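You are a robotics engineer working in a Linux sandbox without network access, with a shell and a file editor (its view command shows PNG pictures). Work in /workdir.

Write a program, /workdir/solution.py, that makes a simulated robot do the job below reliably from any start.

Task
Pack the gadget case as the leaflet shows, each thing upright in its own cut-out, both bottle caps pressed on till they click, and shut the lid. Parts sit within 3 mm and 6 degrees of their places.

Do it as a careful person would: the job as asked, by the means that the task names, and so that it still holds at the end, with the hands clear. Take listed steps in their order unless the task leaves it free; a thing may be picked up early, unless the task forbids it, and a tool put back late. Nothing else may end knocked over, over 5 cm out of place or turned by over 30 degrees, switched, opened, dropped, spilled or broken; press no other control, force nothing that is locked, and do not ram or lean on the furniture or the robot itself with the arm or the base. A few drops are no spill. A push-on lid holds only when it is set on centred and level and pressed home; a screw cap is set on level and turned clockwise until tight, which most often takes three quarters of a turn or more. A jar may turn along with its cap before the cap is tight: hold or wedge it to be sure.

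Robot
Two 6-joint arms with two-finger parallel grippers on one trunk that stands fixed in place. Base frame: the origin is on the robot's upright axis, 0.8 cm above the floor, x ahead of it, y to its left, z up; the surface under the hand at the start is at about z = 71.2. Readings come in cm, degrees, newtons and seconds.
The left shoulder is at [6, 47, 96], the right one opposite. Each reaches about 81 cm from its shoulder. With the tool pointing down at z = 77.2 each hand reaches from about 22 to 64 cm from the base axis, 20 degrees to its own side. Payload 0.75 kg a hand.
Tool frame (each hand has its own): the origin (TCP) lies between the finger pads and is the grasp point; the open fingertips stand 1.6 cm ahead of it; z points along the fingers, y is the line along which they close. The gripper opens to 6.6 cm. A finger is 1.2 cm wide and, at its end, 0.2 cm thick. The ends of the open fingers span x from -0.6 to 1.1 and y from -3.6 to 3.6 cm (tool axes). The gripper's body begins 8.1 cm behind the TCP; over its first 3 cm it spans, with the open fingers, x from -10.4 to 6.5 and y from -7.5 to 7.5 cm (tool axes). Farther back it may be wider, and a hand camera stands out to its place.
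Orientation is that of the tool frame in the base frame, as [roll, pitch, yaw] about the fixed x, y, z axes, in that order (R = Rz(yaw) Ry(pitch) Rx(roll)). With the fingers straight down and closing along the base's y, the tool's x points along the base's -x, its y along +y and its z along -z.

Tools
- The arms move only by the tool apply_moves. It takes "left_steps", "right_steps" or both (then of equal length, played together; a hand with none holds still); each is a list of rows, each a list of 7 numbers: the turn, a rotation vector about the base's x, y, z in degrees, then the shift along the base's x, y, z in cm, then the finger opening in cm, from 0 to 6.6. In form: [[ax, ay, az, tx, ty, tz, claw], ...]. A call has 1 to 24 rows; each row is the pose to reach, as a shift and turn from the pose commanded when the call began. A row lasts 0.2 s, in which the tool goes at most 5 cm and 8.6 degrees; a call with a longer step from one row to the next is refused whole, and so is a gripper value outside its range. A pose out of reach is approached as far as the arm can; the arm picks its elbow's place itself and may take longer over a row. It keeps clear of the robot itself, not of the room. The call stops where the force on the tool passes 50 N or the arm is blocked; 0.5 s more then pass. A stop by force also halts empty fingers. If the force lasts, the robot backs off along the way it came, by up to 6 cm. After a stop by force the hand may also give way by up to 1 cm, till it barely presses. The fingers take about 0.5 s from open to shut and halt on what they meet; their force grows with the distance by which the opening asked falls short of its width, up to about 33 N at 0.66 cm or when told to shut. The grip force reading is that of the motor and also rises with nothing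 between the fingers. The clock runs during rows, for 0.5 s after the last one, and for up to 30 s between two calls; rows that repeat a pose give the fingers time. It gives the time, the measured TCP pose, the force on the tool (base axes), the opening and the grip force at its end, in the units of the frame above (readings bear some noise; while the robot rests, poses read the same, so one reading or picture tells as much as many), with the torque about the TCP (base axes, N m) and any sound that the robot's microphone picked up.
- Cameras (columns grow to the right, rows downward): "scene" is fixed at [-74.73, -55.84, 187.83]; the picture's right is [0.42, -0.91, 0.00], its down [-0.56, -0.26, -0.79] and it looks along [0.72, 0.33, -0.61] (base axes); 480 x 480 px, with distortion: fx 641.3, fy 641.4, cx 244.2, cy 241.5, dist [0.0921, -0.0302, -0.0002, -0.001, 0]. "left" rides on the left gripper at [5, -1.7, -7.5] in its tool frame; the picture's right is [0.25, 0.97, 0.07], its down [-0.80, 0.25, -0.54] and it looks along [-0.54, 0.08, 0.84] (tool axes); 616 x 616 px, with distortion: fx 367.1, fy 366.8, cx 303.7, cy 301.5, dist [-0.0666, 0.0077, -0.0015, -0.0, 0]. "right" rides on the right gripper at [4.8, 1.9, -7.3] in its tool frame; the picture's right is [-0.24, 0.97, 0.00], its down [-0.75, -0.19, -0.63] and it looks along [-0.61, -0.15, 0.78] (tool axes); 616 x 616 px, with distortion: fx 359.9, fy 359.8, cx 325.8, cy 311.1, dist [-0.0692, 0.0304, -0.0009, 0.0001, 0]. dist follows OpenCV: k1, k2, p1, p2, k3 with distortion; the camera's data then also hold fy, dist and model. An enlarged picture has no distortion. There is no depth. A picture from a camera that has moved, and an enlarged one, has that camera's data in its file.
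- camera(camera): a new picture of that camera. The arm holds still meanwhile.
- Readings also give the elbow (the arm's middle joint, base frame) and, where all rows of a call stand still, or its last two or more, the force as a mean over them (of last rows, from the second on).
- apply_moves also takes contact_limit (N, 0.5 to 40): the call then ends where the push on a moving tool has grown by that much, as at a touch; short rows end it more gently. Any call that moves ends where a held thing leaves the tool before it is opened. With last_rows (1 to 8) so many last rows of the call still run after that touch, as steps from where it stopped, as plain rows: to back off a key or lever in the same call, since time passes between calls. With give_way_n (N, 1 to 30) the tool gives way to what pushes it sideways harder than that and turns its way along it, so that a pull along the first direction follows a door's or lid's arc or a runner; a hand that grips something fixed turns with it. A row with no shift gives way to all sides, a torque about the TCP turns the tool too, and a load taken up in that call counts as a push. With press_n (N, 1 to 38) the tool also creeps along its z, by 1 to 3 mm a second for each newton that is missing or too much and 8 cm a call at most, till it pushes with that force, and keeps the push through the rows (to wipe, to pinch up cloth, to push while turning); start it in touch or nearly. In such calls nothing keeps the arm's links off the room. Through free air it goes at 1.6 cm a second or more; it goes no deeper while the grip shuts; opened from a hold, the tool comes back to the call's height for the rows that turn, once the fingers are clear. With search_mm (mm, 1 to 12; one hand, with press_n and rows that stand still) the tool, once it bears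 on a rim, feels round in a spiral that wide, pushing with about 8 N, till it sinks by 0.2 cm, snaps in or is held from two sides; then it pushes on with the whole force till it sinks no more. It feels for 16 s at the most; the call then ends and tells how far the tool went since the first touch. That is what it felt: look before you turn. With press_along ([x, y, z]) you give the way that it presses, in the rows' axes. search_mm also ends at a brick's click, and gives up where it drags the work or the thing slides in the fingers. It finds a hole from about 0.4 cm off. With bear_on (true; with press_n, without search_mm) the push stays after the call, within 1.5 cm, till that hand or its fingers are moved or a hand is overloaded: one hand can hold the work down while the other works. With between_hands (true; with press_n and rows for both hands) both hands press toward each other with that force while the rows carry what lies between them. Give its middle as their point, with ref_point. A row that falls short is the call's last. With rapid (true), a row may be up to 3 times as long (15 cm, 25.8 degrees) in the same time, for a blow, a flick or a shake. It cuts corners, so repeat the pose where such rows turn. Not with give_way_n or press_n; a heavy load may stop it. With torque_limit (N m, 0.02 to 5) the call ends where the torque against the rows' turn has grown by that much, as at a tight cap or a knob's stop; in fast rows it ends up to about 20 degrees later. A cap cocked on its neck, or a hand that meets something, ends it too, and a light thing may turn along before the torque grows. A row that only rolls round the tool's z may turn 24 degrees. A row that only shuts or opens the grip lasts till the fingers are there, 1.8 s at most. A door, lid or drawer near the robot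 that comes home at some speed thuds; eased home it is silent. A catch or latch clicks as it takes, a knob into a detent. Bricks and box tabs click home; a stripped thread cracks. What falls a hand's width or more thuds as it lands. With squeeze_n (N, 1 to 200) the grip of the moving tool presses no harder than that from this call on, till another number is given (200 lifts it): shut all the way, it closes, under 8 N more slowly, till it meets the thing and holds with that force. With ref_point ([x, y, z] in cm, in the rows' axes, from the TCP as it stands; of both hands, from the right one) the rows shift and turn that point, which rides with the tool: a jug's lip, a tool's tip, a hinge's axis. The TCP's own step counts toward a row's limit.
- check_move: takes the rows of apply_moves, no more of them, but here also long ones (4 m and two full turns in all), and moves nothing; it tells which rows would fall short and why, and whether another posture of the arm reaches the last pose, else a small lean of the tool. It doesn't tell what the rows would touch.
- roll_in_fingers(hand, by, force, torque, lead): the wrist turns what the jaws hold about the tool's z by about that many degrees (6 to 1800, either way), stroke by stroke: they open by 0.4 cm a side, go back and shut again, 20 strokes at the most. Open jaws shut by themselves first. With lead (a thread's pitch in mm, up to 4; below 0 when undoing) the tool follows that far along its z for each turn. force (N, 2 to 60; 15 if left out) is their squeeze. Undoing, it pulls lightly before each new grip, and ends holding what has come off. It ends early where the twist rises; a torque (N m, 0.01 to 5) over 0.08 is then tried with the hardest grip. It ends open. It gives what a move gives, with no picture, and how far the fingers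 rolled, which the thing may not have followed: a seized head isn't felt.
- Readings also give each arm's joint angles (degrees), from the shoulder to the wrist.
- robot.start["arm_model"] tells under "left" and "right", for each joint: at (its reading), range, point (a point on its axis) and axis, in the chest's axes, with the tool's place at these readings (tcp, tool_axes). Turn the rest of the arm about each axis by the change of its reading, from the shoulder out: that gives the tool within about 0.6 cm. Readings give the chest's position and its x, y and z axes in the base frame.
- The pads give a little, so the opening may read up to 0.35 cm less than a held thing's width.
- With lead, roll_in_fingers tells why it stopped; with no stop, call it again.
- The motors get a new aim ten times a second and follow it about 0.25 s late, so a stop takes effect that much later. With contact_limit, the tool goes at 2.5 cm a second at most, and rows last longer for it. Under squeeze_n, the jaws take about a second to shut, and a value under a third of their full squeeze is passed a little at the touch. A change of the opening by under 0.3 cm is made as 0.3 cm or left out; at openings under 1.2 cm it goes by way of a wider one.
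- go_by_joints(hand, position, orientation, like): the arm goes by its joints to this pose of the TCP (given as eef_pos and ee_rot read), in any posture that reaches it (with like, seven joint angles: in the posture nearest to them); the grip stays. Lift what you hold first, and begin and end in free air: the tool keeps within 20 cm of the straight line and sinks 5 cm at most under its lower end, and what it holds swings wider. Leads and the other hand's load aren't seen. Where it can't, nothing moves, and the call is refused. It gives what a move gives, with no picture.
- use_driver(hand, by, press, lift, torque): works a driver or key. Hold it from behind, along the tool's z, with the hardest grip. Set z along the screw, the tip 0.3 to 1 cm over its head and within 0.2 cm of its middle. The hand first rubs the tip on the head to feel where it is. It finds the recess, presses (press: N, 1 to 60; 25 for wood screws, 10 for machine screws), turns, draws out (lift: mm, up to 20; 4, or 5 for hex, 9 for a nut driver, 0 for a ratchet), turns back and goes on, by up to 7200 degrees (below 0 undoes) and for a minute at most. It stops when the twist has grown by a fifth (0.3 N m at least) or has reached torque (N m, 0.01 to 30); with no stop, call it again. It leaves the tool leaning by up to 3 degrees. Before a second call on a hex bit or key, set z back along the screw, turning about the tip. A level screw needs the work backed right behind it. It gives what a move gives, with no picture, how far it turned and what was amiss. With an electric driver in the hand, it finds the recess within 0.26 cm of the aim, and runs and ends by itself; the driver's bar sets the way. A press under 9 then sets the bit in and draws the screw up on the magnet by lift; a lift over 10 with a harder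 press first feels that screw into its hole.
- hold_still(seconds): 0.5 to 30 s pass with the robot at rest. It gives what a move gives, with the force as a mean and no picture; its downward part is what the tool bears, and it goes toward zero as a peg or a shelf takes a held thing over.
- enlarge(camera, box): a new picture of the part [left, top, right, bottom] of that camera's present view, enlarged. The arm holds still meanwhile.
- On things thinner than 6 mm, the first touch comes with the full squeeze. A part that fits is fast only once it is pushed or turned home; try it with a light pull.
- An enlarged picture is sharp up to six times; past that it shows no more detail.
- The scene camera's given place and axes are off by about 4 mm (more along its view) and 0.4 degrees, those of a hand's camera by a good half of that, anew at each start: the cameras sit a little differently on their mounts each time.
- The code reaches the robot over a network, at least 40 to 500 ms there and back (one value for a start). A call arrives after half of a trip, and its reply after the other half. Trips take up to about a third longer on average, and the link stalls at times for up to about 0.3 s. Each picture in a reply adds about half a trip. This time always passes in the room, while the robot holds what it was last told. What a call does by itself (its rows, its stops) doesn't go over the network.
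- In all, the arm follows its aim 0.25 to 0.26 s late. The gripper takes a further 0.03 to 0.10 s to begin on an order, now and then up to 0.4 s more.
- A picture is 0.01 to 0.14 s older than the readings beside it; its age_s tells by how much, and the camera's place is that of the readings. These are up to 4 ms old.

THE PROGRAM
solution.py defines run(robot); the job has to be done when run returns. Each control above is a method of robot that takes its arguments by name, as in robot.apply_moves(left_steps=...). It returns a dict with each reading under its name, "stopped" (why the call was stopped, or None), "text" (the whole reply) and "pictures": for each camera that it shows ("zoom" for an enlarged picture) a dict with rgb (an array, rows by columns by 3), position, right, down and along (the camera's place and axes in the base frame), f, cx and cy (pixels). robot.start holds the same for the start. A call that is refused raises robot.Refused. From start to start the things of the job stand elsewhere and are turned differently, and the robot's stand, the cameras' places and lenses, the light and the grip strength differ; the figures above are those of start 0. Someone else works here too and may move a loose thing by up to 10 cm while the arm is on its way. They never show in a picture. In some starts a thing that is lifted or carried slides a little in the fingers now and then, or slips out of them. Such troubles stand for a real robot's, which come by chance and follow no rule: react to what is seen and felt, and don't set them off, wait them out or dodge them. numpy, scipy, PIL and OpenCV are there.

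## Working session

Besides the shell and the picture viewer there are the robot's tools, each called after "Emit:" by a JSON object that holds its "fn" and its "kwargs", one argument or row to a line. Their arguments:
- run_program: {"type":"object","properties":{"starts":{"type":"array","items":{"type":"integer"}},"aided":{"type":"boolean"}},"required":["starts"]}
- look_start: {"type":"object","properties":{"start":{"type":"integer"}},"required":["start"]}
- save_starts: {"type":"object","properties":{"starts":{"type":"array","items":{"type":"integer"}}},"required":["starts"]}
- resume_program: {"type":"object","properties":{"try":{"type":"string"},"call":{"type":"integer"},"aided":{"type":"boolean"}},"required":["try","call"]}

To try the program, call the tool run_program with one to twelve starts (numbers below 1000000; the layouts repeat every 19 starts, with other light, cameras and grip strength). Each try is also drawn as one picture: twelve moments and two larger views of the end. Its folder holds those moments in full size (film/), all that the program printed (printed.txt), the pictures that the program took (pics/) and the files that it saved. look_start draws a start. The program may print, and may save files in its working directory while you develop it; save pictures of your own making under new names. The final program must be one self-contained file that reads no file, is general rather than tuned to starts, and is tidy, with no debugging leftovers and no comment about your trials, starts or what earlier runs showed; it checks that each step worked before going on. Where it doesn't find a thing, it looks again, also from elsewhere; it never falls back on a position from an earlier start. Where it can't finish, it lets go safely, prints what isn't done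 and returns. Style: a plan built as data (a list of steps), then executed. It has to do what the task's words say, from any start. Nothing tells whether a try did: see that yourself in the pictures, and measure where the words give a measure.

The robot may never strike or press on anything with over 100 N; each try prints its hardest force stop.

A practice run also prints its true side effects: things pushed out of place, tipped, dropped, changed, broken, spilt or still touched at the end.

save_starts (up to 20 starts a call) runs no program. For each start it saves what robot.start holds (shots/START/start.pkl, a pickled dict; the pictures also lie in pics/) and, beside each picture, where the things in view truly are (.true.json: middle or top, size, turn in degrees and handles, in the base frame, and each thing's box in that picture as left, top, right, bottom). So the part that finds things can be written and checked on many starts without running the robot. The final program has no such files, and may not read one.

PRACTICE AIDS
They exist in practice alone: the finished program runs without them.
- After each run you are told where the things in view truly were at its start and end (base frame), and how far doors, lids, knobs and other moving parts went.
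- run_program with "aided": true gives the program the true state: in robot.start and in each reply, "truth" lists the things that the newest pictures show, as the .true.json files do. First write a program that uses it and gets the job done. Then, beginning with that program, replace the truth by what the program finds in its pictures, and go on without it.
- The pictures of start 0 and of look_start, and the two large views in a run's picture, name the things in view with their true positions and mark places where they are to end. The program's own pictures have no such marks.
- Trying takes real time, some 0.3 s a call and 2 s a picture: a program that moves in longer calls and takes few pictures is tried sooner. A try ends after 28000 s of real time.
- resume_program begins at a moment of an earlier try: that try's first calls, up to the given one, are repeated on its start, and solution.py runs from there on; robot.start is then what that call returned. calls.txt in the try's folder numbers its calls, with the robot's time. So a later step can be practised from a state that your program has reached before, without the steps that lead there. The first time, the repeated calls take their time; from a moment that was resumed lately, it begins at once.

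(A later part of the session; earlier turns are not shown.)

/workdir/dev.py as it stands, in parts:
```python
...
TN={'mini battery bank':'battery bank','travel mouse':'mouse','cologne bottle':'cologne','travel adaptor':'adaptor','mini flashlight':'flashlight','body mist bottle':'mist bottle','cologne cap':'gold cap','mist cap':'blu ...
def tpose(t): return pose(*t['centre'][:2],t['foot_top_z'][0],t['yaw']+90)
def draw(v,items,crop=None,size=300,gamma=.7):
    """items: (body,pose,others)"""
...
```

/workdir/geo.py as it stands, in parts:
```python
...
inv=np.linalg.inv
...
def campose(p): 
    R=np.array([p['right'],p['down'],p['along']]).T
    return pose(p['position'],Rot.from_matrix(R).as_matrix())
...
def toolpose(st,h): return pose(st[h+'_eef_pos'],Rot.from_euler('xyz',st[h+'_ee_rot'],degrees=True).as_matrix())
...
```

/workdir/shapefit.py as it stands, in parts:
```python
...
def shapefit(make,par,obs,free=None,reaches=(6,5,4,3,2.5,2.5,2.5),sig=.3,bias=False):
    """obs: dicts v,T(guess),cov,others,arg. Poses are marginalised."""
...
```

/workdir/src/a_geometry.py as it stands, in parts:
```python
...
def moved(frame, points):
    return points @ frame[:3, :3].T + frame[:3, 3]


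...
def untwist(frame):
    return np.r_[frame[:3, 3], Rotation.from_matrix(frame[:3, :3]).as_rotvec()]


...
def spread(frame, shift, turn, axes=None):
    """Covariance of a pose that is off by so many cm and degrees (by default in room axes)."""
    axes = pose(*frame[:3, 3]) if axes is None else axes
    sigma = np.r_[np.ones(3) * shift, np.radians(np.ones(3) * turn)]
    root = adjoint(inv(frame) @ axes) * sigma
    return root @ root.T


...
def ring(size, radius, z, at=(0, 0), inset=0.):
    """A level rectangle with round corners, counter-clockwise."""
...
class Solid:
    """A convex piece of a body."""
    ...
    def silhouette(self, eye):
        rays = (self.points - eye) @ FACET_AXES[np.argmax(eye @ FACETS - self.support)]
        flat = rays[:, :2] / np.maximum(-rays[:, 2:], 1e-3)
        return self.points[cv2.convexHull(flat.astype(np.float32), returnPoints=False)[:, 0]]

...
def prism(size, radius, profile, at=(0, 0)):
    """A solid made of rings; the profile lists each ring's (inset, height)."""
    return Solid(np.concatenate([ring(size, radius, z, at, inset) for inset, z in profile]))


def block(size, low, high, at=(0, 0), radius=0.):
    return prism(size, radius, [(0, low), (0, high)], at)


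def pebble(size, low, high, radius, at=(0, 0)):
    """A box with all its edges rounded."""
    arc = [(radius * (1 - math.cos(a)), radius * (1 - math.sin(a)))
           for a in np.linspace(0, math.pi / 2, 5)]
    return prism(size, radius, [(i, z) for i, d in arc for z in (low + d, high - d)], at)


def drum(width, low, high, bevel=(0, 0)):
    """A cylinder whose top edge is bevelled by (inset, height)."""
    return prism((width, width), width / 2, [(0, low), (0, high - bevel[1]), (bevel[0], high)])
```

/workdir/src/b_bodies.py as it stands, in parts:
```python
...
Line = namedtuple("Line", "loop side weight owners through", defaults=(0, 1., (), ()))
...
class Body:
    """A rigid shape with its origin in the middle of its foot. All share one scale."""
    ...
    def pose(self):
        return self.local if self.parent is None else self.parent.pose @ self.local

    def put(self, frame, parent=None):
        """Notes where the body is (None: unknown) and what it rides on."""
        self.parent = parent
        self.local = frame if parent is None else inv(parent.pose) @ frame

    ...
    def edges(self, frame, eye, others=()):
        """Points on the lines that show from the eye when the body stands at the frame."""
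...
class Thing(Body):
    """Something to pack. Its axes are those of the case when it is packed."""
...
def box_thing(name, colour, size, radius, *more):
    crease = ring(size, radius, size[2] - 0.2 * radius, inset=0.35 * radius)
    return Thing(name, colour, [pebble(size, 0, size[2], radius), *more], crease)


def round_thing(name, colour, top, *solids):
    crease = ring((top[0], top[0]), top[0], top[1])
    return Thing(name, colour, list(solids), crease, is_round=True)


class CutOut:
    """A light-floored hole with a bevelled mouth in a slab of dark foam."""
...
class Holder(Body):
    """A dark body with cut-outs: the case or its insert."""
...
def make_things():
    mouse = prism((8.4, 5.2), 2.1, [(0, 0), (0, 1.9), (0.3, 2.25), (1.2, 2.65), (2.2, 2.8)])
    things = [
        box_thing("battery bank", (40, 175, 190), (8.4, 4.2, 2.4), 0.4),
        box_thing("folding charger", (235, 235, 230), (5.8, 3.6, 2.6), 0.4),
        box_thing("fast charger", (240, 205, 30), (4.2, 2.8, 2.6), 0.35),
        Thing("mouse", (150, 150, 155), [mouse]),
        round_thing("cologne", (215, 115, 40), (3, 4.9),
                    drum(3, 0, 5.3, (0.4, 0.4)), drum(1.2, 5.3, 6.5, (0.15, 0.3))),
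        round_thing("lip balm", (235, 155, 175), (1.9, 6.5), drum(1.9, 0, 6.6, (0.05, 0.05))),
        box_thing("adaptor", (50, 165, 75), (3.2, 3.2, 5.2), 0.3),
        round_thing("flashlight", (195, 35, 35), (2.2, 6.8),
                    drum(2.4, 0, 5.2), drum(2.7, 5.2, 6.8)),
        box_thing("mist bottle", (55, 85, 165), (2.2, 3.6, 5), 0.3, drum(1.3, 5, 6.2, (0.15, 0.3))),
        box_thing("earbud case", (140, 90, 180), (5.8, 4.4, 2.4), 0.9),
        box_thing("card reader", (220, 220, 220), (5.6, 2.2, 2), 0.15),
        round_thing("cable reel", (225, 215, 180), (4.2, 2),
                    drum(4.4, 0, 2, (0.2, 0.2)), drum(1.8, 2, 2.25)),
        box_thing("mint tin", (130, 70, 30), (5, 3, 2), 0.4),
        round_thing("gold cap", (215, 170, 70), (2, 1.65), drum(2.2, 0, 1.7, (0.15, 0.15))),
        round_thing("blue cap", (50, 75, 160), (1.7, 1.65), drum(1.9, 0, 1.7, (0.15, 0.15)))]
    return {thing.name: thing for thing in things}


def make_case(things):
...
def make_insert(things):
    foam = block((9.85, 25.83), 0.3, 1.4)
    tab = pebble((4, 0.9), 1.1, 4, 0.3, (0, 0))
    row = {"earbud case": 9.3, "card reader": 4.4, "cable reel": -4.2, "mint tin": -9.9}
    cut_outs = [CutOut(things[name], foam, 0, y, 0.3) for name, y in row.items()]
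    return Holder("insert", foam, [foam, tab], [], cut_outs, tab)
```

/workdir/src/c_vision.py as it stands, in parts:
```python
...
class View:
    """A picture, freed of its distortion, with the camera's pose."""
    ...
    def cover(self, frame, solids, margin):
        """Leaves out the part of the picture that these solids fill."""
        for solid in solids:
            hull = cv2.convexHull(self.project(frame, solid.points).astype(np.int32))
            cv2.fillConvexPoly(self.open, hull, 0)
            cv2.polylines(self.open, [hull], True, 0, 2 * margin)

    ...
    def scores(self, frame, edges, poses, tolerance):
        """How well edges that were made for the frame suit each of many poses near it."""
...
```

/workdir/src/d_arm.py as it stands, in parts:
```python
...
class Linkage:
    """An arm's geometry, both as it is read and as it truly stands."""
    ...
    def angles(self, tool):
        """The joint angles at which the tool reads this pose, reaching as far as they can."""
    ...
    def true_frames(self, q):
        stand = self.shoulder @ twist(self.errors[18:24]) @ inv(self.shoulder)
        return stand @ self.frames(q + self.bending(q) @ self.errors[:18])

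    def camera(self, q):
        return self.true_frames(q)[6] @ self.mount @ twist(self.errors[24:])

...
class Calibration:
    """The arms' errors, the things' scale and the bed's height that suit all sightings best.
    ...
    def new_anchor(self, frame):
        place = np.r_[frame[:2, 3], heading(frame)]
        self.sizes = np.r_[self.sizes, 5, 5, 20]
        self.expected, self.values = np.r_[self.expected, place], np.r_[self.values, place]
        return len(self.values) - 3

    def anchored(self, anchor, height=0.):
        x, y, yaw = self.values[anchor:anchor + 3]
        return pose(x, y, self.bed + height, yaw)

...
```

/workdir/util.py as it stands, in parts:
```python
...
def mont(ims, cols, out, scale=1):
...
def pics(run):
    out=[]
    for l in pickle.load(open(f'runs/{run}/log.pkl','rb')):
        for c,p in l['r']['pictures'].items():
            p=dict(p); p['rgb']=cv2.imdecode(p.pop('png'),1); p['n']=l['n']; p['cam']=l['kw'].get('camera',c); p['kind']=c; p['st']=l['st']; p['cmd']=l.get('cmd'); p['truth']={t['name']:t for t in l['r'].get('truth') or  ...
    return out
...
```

View /workdir/tmp/a.png

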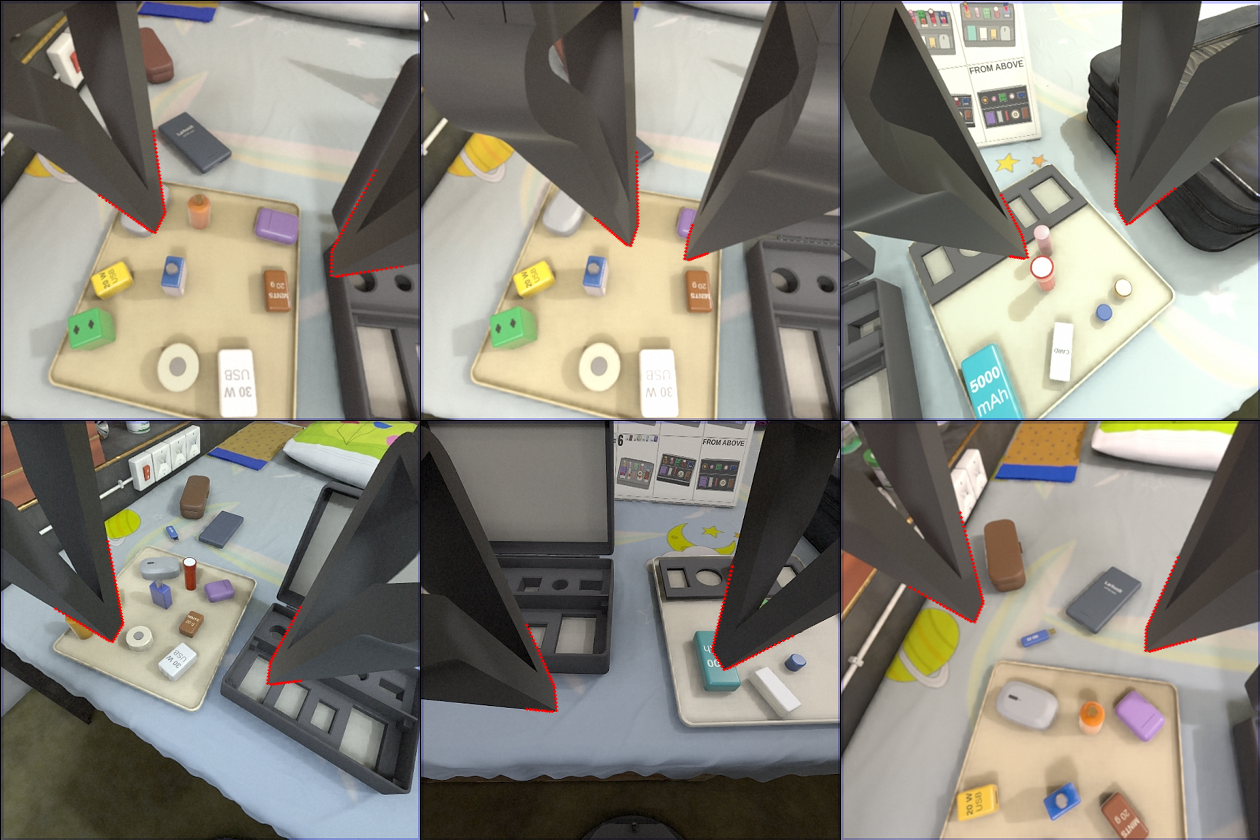

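```bash
cd /workdir && cat >> src/b_bodies.py <<'E'


class Fingers(Body):
    """The two fingers in the tool's frame: their tips, then their roots."""

    scale, spacing = 1., 0.15
    TIP = np.array([0.36, 0, 1.55])
    # Cross-sections: z, the span in x, the span outward from the opening.
    TIPS = [(1.55, (-0.12, 0.84), (0, 0.16)), (-3, (-1.72, 1.78), (0.43, 2.09))]
    ROOTS = [(-2.2, (-1.6, 1.9), (0.25, 1.85)), (-4, (-2.2, 3.3), (0.4, 2.5)),
             (-5.8, (-2.6, 3.1), (0.55, 2.7)), (-8, (-1.8, 2), (0.7, 2.6))]

    def __init__(self, opening):
        super().__init__("fingers", [
            Solid([(x, side * (opening / 2 + y), z) for z, xs, ys in part for x in xs for y in ys])
            for part in (self.TIPS, self.ROOTS) for side in (1, -1)])

    def lines(self, eye):
        return [Line(tip.silhouette(eye), 1, 1., [tip]) for tip in self.solids[:2]]
E
cat >> dev.py <<'E'
def setup(run,fn,cn):
    P=pics(run);th=make_things();case=make_case(th);arms={}
    for h,sd in(('left',1),('right',-1)):
        Ms=[]
        for p in P:
            if p['cam']==h and p['kind']!='zoom' and p['n'] in fn:
                M=inv(geo.toolpose(p['st'],h))@geo.campose(p);f=View(p,M).fit(Fingers(p['st'][h+'_grip_width']),np.eye(4),spread(np.eye(4),.3,.05,M));Ms.append((f.match,inv(f.pose)@M))
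        arms[h]=Linkage(sd,max(Ms,key=lambda m:m[0])[1])
    cal=Calibration(list(arms.values()));an=None
    def view(p):
        a=arms[p['cam']];q=a.angles(geo.toolpose(p['st'],p['cam']));C=a.camera(q)
        nominal=geo.toolpose(p['st'],p['cam'])@inv(geo.toolpose(first[p['cam']]['st'],p['cam']))@geo.campose(first[p['cam']])
        v=View(p,C@inv(nominal)@geo.campose(p) if p['kind']=='zoom' else C);v.cover(C@inv(a.mount),Fingers(p['st'][p['cam']+'_grip_width']).solids,5);v.q=q;v.n=p['n'];return v
    first={p['cam']:p for p in P if p['n']==0}
    for p in P:
        if p['n'] in cn and p['kind'] in arms:
            v=view(p);T=tpose(p['truth']['gadget case']);a=arms[p['cam']]
            f=v.fit(case,T,spread(T,.7,2.5,a.true_frames(v.q)[5]));an=an or cal.new_anchor(f.pose);pre=untwist(inv(cal.anchored(an))@f.pose)
            cal.add(a,v.q,f,an);print(p['n'],'%.2f'%f.match,pre[:3].round(2),np.degrees(pre[3:]).round(2),cal.values[[0,1,-3,-2,-1]].round(3))
    case.put(cal.anchored(an))
    return P,th,case,arms,cal,view
E
cat > t3.py <<'E'
from shapefit import *
P,th,case,arms,cal,view=setup('007_start9',(36,38,99,101),[*range(6,24),*range(74,90)])
V=[(view(p),p) for p in P if p['cam']!='scene' and p['n']>4]
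pickle.dump(([(v.camera,v.lens,v.rgb.astype(np.uint8),v.open.astype(np.uint8),p['n'],p.get('of'),p['truth']) for v,p in V],case.pose,Body.scale),open('tmp/v9.pkl','wb'))
print(P[3]['truth']['gadget case'])
th['insert']=make_insert(th);ims=[]
for v,p in V:
    if 'of' in p and p['of'] in p['truth']:
        b=th[TN.get(p['of'],p['of'])];T=tpose(p['truth'][p['of']]);f=v.fit(b,T,spread(T,.4,(.3,.3,2)))
        print(p['n'],b.name[:6],'%.2f'%f.match,(f.pose-T)[:3,3].round(1),end=' | ')
        if 41<=p['n']<=49 or 104<=p['n']<=109: ims.append(draw(v,[(b,f.pose,())],1.15))
mont(ims,5,'tmp/a.png')
E
rm tmp/*.png tmp/cal*.pkl; time python t3.py
```

```text
6 0.74 [0.   0.   2.89] [ 1.73 -2.92 -0.04] [ 0.974 73.052 46.311  4.493 12.259]
8 0.79 [-0.49 -0.1  -0.2 ] [ 0.01 -0.37 -1.12] [ 0.989 73.03  45.874  4.453 12.321]
10 0.77 [-0.   -0.03  0.08] [-0.09 -0.03 -0.16] [ 0.993 73.062 45.87   4.519 12.308]
12 0.80 [ 0.39  0.26 -0.04] [ 0.62 -0.86 -0.1 ] [ 0.991 73.146 45.834  4.437 12.06 ]
14 0.79 [ 0.08 -0.11  0.25] [-0.47 -0.7  -0.16] [ 0.997 72.901 45.791  4.355 11.693]
17 0.74 [0.04 0.04 0.02] [-0.23  0.42  0.01] [ 0.997 72.884 45.785  4.399 11.836]
19 0.71 [-0.04 -0.23  0.05] [-0.44  0.13 -0.21] [ 0.998 72.934 45.766  4.373 11.603]
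21 0.70 [ 0.18 -0.17 -0.17] [-0.5   0.52 -0.3 ] [ 0.996 73.037 45.754  4.355 11.384]
23 0.70 [-0.03 -0.11 -0.04] [ 0.01 -0.15 -0.28] [ 0.996 72.986 45.765  4.305 11.295]
74 0.75 [ 0.27  0.47 -0.51] [ 0.36  2.27 -1.45] [ 0.996 73.161 46.619  5.102 12.003]
76 0.79 [ 0.05  0.18 -0.03] [0.03 0.41 0.26] [ 0.996 73.143 46.896  5.301 12.379]
78 0.77 [-0.1   0.04 -0.04] [-0.12 -0.01 -0.15] [ 0.996 73.063 46.883  5.353 12.358]
80 0.77 [-0.01 -0.11 -0.09] [-0.41 -0.09 -0.19] [ 0.995 73.075 46.894  5.37  12.396]
82 0.83 [0.05 0.07 0.11] [-0.28 -0.54 -0.16] [ 0.996 73.066 46.8    5.281 12.28 ]
85 0.76 [ 0.03 -0.03  0.04] [-0.03  0.01 -0.1 ] [ 0.996 73.055 46.799  5.287 12.274]
87 0.71 [0.05 0.05 0.07] [ 0.07 -0.17  0.06] [ 0.996 73.076 46.813  5.268 12.301]
89 0.78 [-0.11  0.03 -0.02] [-0.1  -0.05  0.05] [ 0.996 73.056 46.81   5.282 12.301]
{'name': 'gadget case', 'centre': [46.5, 5.9, 75.2], 'size': [26.8, 19.2, 5.0], 'yaw': -77.0, 'tilt': 0, 'foot_top_z': [72.7, 77.7]}
26 foldin 0.85 [ 0.5 -0.4  0.2] | 27 fast c 0.83 [ 0.7 -0.3  0. ] | 28 mouse 0.72 [ 0.5 -0.6  0.7] | 29 cologn 0.83 [ 0.5 -0.5  0.4] | 30 adapto 0.93 [ 0.6 -0.4  0.1] | 31 mist b 0.81 [ 0.6 -0.5  0.1] | 32 earbud 0.91 [ 0.6 -0.5  0.2] | 33 cable  0.86 [ 0.6 -0.4  0.4] | 34 mint t 0.70 [ 0.5 -0.4  0.1] | 41 foldin 0.81 [ 0.6 -0.4  0.3] | 42 fast c 0.90 [ 0.7 -0.1 -0.1] | 43 mouse 0.80 [ 0.6 -0.6  0.7] | 44 cologn 0.86 [ 0.6 -0.4  0.3] | 45 adapto 0.97 [ 0.6 -0.2  0.1] | 46 mist b 0.80 [ 0.6 -0.4  0.1] | 47 earbud 0.84 [ 0.5 -0.5  0.2] | 48 cable  0.76 [ 0.6 -0.4  0.3] | 49 mint t 0.82 [ 0.5 -0.4 -0.4] | 52 foldin 0.90 [ 0.5 -0.4  0.4] | 53 fast c 0.79 [ 0.7 -0.4  0.1] | 54 mouse 0.72 [ 0.7 -0.5  0.4] | 55 cologn 0.87 [ 0.5 -0.5  0.4] | 56 adapto 0.92 [ 0.6 -0.5  0.2] | 57 mist b 0.80 [ 0.6 -0.5  0.1] | 58 earbud 0.83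 [ 0.6 -0.6  0.2] | 59 cable  0.83 [ 0.6 -0.4  0.5] | 60 mint t 0.79 [ 0.5 -0.5 -0. ] | 63 foldin 0.94 [ 0.3 -0.6  0.4] | 64 fast c 0.44 [-0.7  0.8  0.3] | 65 mouse 0.79 [ 0.5 -0.7  0.5] | 66 cologn 0.73 [ 0.4 -0.6  0.5] | 67 adapto 0.89 [ 0.3 -0.7  0.4] | 68 mist b 0.83 [ 0.8 -0.6  0.2] | 69 earbud 0.85 [-0.7 -0.7  0.8] | 70 cable  0.72 [ 0.3 -0.6  0.5] | 71 mint t 0.76 [ 0.  -0.5  0.5] | 92 insert 0.49 [ 0.1 -0.7  0.2] | 93 batter 0.78 [ 0.2 -0.4 -0.3] | 94 lip ba 0.91 [ 0.1 -0.7  0. ] | 95 flashl 0.91 [ 0.2 -0.6 -0.1] | 96 card r 0.84 [ 0.1 -0.5 -0.1] | 97 gold c 0.82 [ 0.1 -0.6 -0.2] | 104 insert 0.53 [-0.3 -0.7  0.7] | 105 batter 0.86 [-0.  -0.  -0.7] | 106 lip ba 0.94 [ 0.1 -0.6 -0. ] | 107 flashl 0.89 [ 0.1 -0.4 -0.2] | 108 card r 0.86 [ 0.  -0.2 -0.5] | 109 gold c 0.90 [ 0.1 -0.5 -0. ] | 112 insert 0.60 [ 0.  -0.4 -0.3] | 113 batter 0.74 [ 0.1 -0.6 -0.2] | 114 lip ba 0.90 [ 0.  -0.7 -0. ] | 115 flashl 0.86 [ 0.1 -0.8 -0.2] | 116 card r 0.94 [ 0.  -0.6 -0.1] | 117 gold c 0.83 [-0.  -0.9 -0.3] | 120 insert 0.54 [-0.2 -0.7  0.1] | 121 batter 0.80 [ 0.3 -0.6 -0. ] | 122 lip ba 0.40 [-0.5 -0.1 -1. ] | 123 flashl 0.76 [ 0.7 -0.7 -0.1] | 124 card r 0.90 [ 0.4 -0.6 -0.1] | 125 gold c 0.93 [ 0.4 -0.8 -0. ] | 
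real	0m16.694s
user	0m18.265s
sys	0m2.459s
```

View /workdir/tmp/a.png

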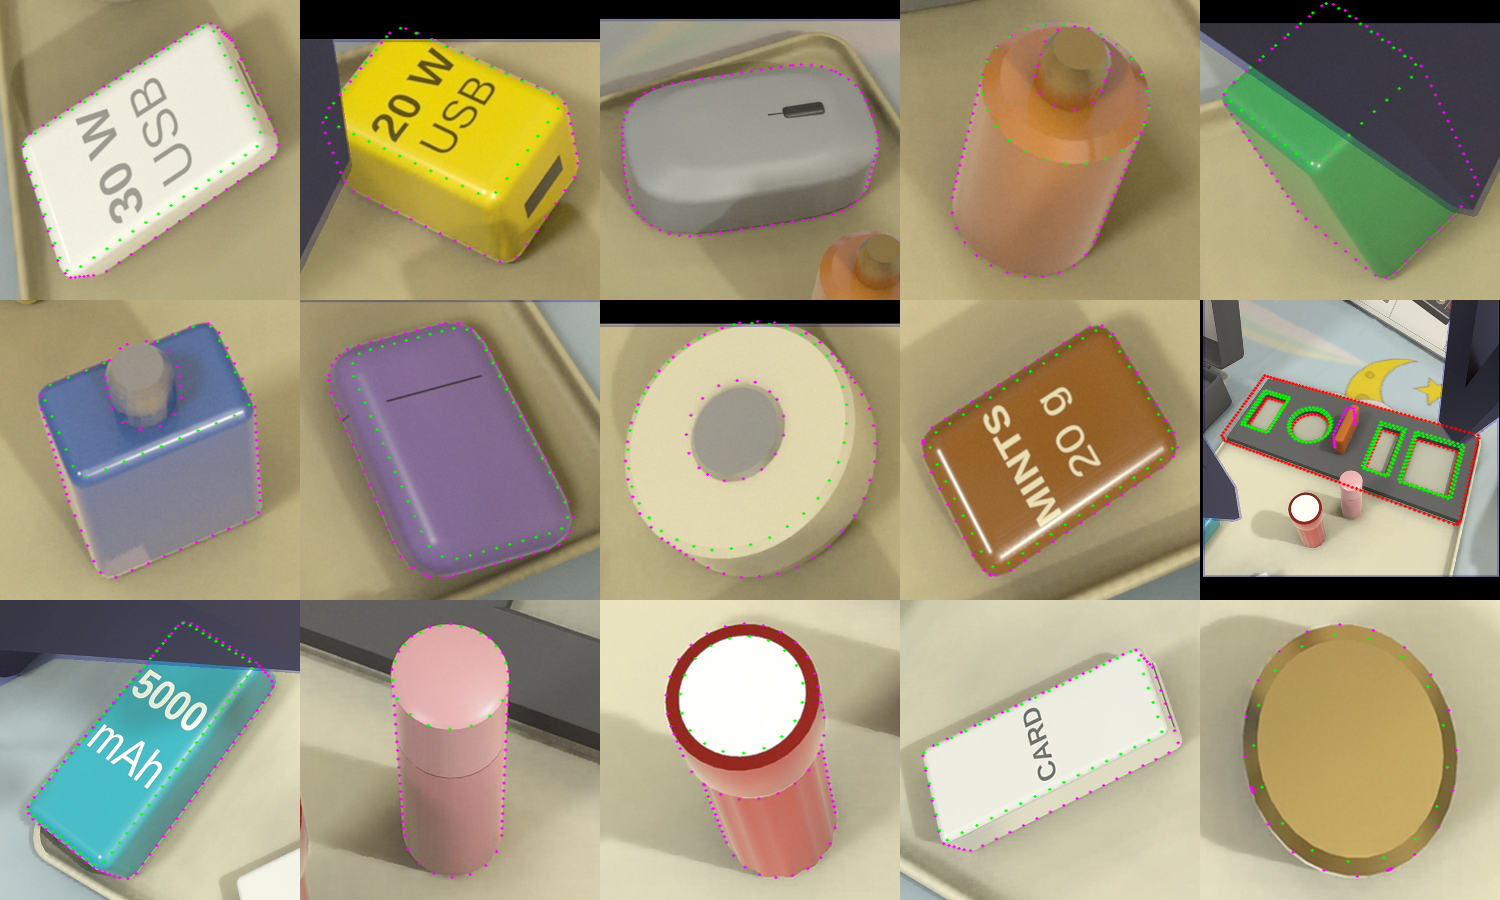

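```bash
cd /workdir && cat > t4.py <<'E'
from shapefit import *
D,CP,sc=pickle.load(open('tmp/v9.pkl','rb'))
def mk(d):
    v=View(dict(rgb=d[2],f=d[1][0,0],fy=d[1][1,1],cx=d[1][0,2],cy=d[1][1,2]),d[0]);v.open=np.float32(d[3]);return v
th=make_things();Body.spacing=.2
def bx(n): return (lambda p:Thing(n,0,[pebble(th[n].size,0,th[n].size[2],p['r'])],ring(th[n].size,p['r'],th[n].size[2]-p['c'],inset=p['c'])),dict(r=.9 if n[0]=='e' else .35,c=.3 if n[0]=='e' else .1))
def ins(p):
    foam=block((p['L'],p['W']),p['lo'],p['top']);tab=pebble((p['tl'],p['tw']),p['tb'],4,p['tr'],(0,p['ty']))
    return Holder('insert',foam,[foam,tab],[],[CutOut(th[n],foam,p['x'],p[f'y{k}'],p['fl']) for k,n in enumerate(["earbud case","card reader","cable reel","mint tin"])],tab)
M={n:bx(n) for n in('battery bank','folding charger','fast charger','adaptor','earbud case','card reader','mint tin')}
M['mouse']=(lambda p:Thing('m',0,[Solid(np.concatenate([ring((8.4,5.2),p['r'],z,inset=i) for i,z in[(0,p['z0']),(0,p['z1']),(.3,p['z2']),(1.2,p['z3']),(2.2,2.8)]]))]),dict(r=2.1,z0=0,z1=1.9,z2=2.25,z3=2.65))
M['cologne']=(lambda p:round_thing('c',0,(3,p['h']-p['b']),drum(3,0,p['h'],(p['i'],p['b'])),drum(p['n'],p['h'],6.5,(p['ni'],.35))),dict(h=5.3,b=.4,i=.4,n=1.2,ni=.15))
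M['mist bottle']=(lambda p:box_thing('c',0,(2.2,3.6,p['h']),p['r'],drum(p['n'],p['h'],6.2,(p['ni'],.35))),dict(h=5.,r=.3,n=1.2,ni=.15))
M['flashlight']=(lambda p:round_thing('c',0,(p['l'],6.8),drum(p['w'],0,p['h']),drum(2.7,p['h'],6.8)),dict(h=5.2,w=2.4,l=2.2))
M['cable reel']=(lambda p:round_thing('c',0,(4.4,p['h']-p['b']),drum(4.4,0,p['h'],(p['b'],p['b'])),drum(p['w'],p['h'],2.25)),dict(h=2.1,w=1.7,b=.2))
M['gold cap']=(lambda p:round_thing('c',0,(2.2-2*p['b'],1.7),drum(2.2,0,1.7,(p['b'],p['b']))),dict(b=.15))
M['insert']=(ins,dict(L=9.85,W=25.83,lo=.3,top=1.4,tl=4.,tw=.9,tb=1.2,tr=.3,ty=0.,x=0.,y0=9.2,y1=3.9,y2=-4.2,y3=-9.9,fl=.3))
ims=[]
for n,(make,par) in M.items():
    obs=[]
    for d in D:
        if d[5] and TN.get(d[5],d[5])==n and d[5] in d[6] and d[4] not in(64,122,69,28):
            T=tpose(d[6][d[5]]);T=(pose(.55,-.5,.25) if d[4]<72 else pose(.1,-.6,-.1))@T;obs.append(dict(v=mk(d),T=T,cov=spread(T,(.3,.3,.12),(.3,.3,2))))
    print(n,end=': ');shapefit(make,par,obs,reaches=(9,7,6,5,4,3,2.5,2.5,2.5) if n=='insert' else (5,4,3,2.5,2.5))
    if n in('insert',): ims+=[draw(o['v'],[(make(par),o['P'],())],1.,600)[100:500] for o in obs[1::2]]
class Lid(Body):
    spacing=.5
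    def lines(s,eye): return [Line(s.solids[0].silhouette(eye),1,1.,s.solids[:1]),Line(s.solids[1].silhouette(eye),0,1.,s.solids[1:]),Line(s.creases[0][::-1],-1,1.,s.solids,[Solid(s.creases[1])]),Line(s.creases[1][::-1],-1,1.,s.solids,[Solid(s.creases[0])])]
def lid(p):
    H=pose(p['hx'],0,p['hz'],pitch=p['a']*10)@pose(-9.6);S=(19.2,26.8)
    return Lid('l',[Solid(moved(H,x.points)) for x in(prism(S,.82,[(.3,0),(0,.3),(0,p['d']-p['b']),(p['b'],p['d'])]),pebble((1,p['cw']),p['c0'],p['c1'],.2,(p['cx']+.5,0)))],[moved(H,ring((p['pl'],p['pw']),0,p['pz'])),moved(H,ring(S,.82,0,inset=p['w']))])
par=dict(hx=9.8,hz=5.,a=10.5,d=3.7,b=.3,cw=5,c0=.3,c1=1.5,cx=-10.1,pl=17.6,pw=25,pz=3.,w=.38)
obs=[dict(v=mk(d),T=CP,cov=spread(CP,.03,.1),s=sc) for d in D if not d[5] and (d[4]<24 or 74<=d[4]<90)];Body.scale=sc
S={a:sum(o['v'].scores(CP,lid({**par,'a':a}).edges(CP,o['v'].eye),CP[None],.3)[0] for o in obs) for a in np.arange(9,13,.1)};par['a']=max(S,key=S.get);print(np.round(list(S.values()),1))
shapefit(lid,par,obs,reaches=(9,8,7,6,5,4,3,2.5,2.5),sig=.6)
ims+=[draw(o['v'],[(lid(par),o['P'],())],1.5,600)[100:500] for o in (obs[7],obs[-1])]
mont(ims,2,'tmp/a.png')
E
rm tmp/*.png; time python t4.py
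```

```text
battery bank: r=0.51(0.01) c=0.09(0.00) bias 0.00 rms 0.34 4
folding charger: r=0.39(0.01) c=0.08(0.01) bias 0.00 rms 0.31 4
fast charger: r=0.45(0.01) c=0.09(0.01) bias 0.00 rms 0.34 3
adaptor: r=0.32(0.01) c=0.08(0.01) bias 0.00 rms 0.32 4
earbud case: r=0.94(0.01) c=0.28(0.01) bias 0.00 rms 0.37 3
card reader: r=0.22(0.01) c=0.04(0.00) bias 0.00 rms 0.31 4
mint tin: r=0.43(0.01) c=0.08(0.01) bias 0.00 rms 0.45 4
mouse: r=2.03(0.02) z0=-0.01(0.04) z1=1.88(0.03) z2=2.30(0.02) z3=2.67(0.03) bias 0.00 rms 0.47 3
cologne: h=5.27(0.02) b=0.32(0.02) i=0.25(0.04) n=1.21(0.01) ni=0.18(0.02) bias 0.00 rms 0.33 4
mist bottle: h=4.95(0.02) r=0.29(0.01) n=1.18(0.01) ni=0.15(0.03) bias 0.00 rms 0.37 4
flashlight: h=5.28(0.02) w=2.39(0.01) l=2.23(0.02) bias 0.00 rms 0.33 4
cable reel: h=2.09(0.02) w=1.77(0.01) b=0.12(0.02) bias 0.00 rms 0.35 4
gold cap: b=0.14(0.01) bias 0.00 rms 0.24 4
insert: L=9.91(0.02) W=25.99(0.04) lo=0.02(0.04) top=1.28(0.03) tl=4.47(0.06) tw=0.99(0.02) tb=1.32(0.06) tr=0.23(0.05) ty=0.05(0.01) x=0.27(0.01) y0=9.23(0.02) y1=3.94(0.01) y2=-4.65(0.01) y3=-10.23(0.02) fl=0.59(0.03) bias 0.00 rms 0.38 4
[ 1.4  1.3  1.4  1.4  1.4  1.5  1.5  1.6  1.5  1.5  1.5  1.5  1.7  1.8  2.   2.3  2.6  2.7  2.7  2.6  2.3  2.   1.6  1.3  1.1  0.9  0.7  0.5  0.4  0.4  0.4  0.5  0.4
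  0.2  0.  -0.1 -0.3 -0.5 -0.6 -0.7]
hx=9.77(0.01) hz=5.03(0.01) a=10.48(0.01) d=3.75(0.13) b=0.16(0.16) cw=5.02(0.19) c0=0.11(0.17) c1=1.50(0.60) cx=-9.74(0.02) pl=16.87(0.01) pw=24.49(0.01) pz=3.47(0.01) w=0.24(0.02) bias 0.00 rms 0.22 17
real	0m23.431s
user	0m24.911s
sys	0m1.452s
```

View /workdir/tmp/a.png

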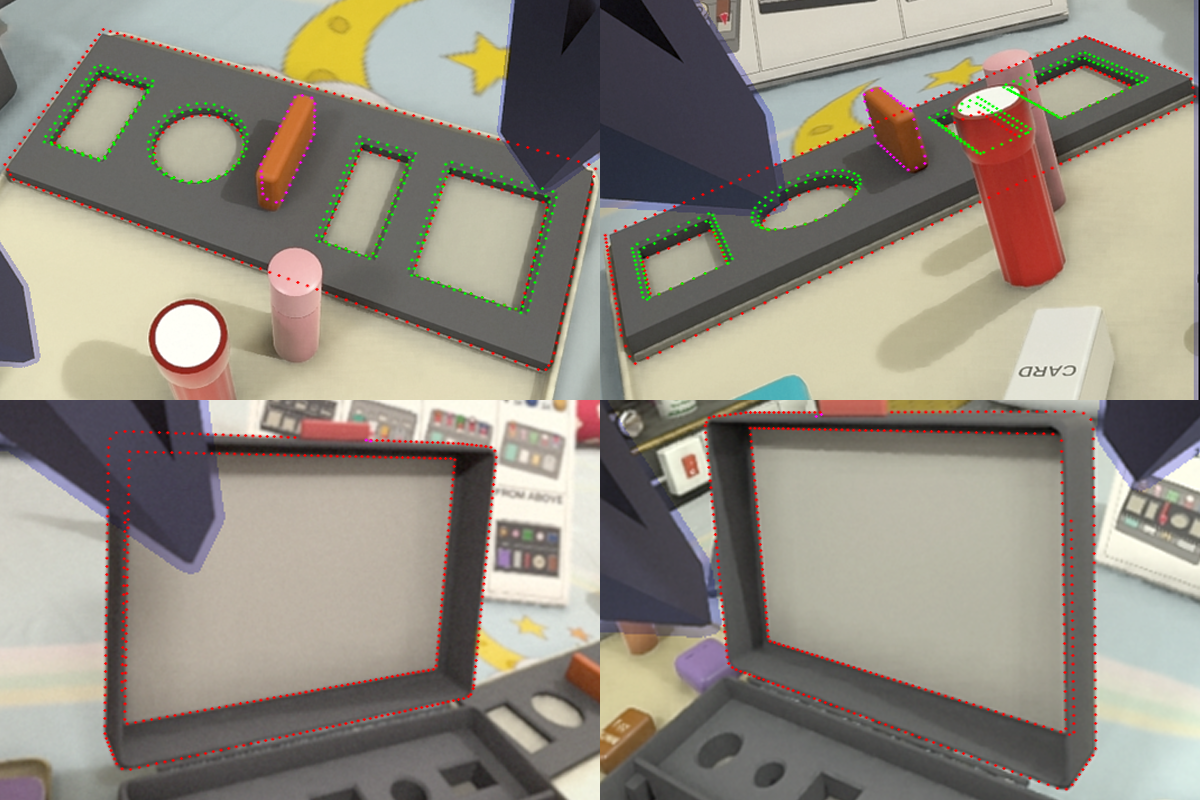

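```bash
cd /workdir && python - <<'E'
s=open('t4.py').read()
s=s.replace("for n,(make,par) in M.items():","for n,(make,par) in [('insert',M['insert'])]:").replace("y0=9.2,y1=3.9,y2=-4.2,y3=-9.9,fl=.3","y0=9.2,y1=3.9,y2=-4.6,y3=-10.2,fl=.3").replace("top=1.4,tl=4.,tw=.9","top=1.2,tl=4.4,tw=1.").replace("(.3,.3,.12),(.3,.3,2)","(.3,.3,.3),(.5,.5,2)")
s=s.replace("shapefit(make,par,obs,reaches=(9,7,6,5,4,3,2.5,2.5,2.5) if n=='insert' else (5,4,3,2.5,2.5))","[shapefit(make,par,obs,[k for k in par if k not in fx],reaches=(5,4,3,3,2.5,2.5,2.5)) for fx in (('L','W','x','lo','fl'),('W','fl'))]")
s=s.replace("c0=.3,c1=1.5,cx=-10.1,pl=17.6,pw=25,pz=3.","c0=.1,c1=1.,cx=-10.7,pl=16.9,pw=24.5,pz=3.45").replace("pebble((1,p['cw']),p['c0'],p['c1'],.2,(p['cx']+.5,0))","pebble((1.6,p['cw']),p['c0'],p['c1'],.2,(p['cx']+.8,0))")
s=s[:s.index("ims+=[draw(o['v'],[(lid")]+"""
for o in (obs[6],obs[7],obs[8],obs[-2]):
    L=lid(par);ims.append(draw(o['v'],[(Body('c',L.solids[1:]),o['P'],())],2.5,600)[100:500])
mont(ims,2,'tmp/a.png')"""
exec(s)
E
```

```text
insert: top=1.03(0.01) tl=5.16(0.03) tw=1.04(0.02) tb=0.90(0.04) tr=0.57(0.04) ty=0.08(0.01) y0=9.24(0.01) y1=3.96(0.01) y2=-4.60(0.01) y3=-10.19(0.01) bias 0.00 rms 0.28 4
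L=9.77(0.02) lo=0.28(0.02) top=1.05(0.01) tl=5.16(0.03) tw=1.04(0.02) tb=0.90(0.05) tr=0.57(0.04) ty=0.09(0.01) x=0.00(0.01) y0=9.23(0.01) y1=3.96(0.01) y2=-4.60(0.01) y3=-10.17(0.01) bias 0.00 rms 0.24 4
[ 0.5  0.6  0.7  0.8  1.1  1.3  1.6  1.9  2.2  2.6  3.   3.5  4.1  4.6  5.   5.2  4.9  4.3  3.6  2.9  2.3  2.   1.5  1.1  0.9  0.7  0.6  0.6  0.5  0.4  0.2 -0.  -0.2
 -0.4 -0.6 -0.6 -0.7 -0.8 -0.9 -1. ]
hx=9.76(0.01) hz=5.03(0.01) a=10.48(0.01) d=3.77(0.13) b=0.19(0.16) cw=4.91(0.05) c0=0.37(0.07) c1=1.24(0.07) cx=-10.83(0.01) pl=16.87(0.01) pw=24.49(0.01) pz=3.46(0.01) w=0.25(0.02) bias 0.00 rms 0.23 17
```

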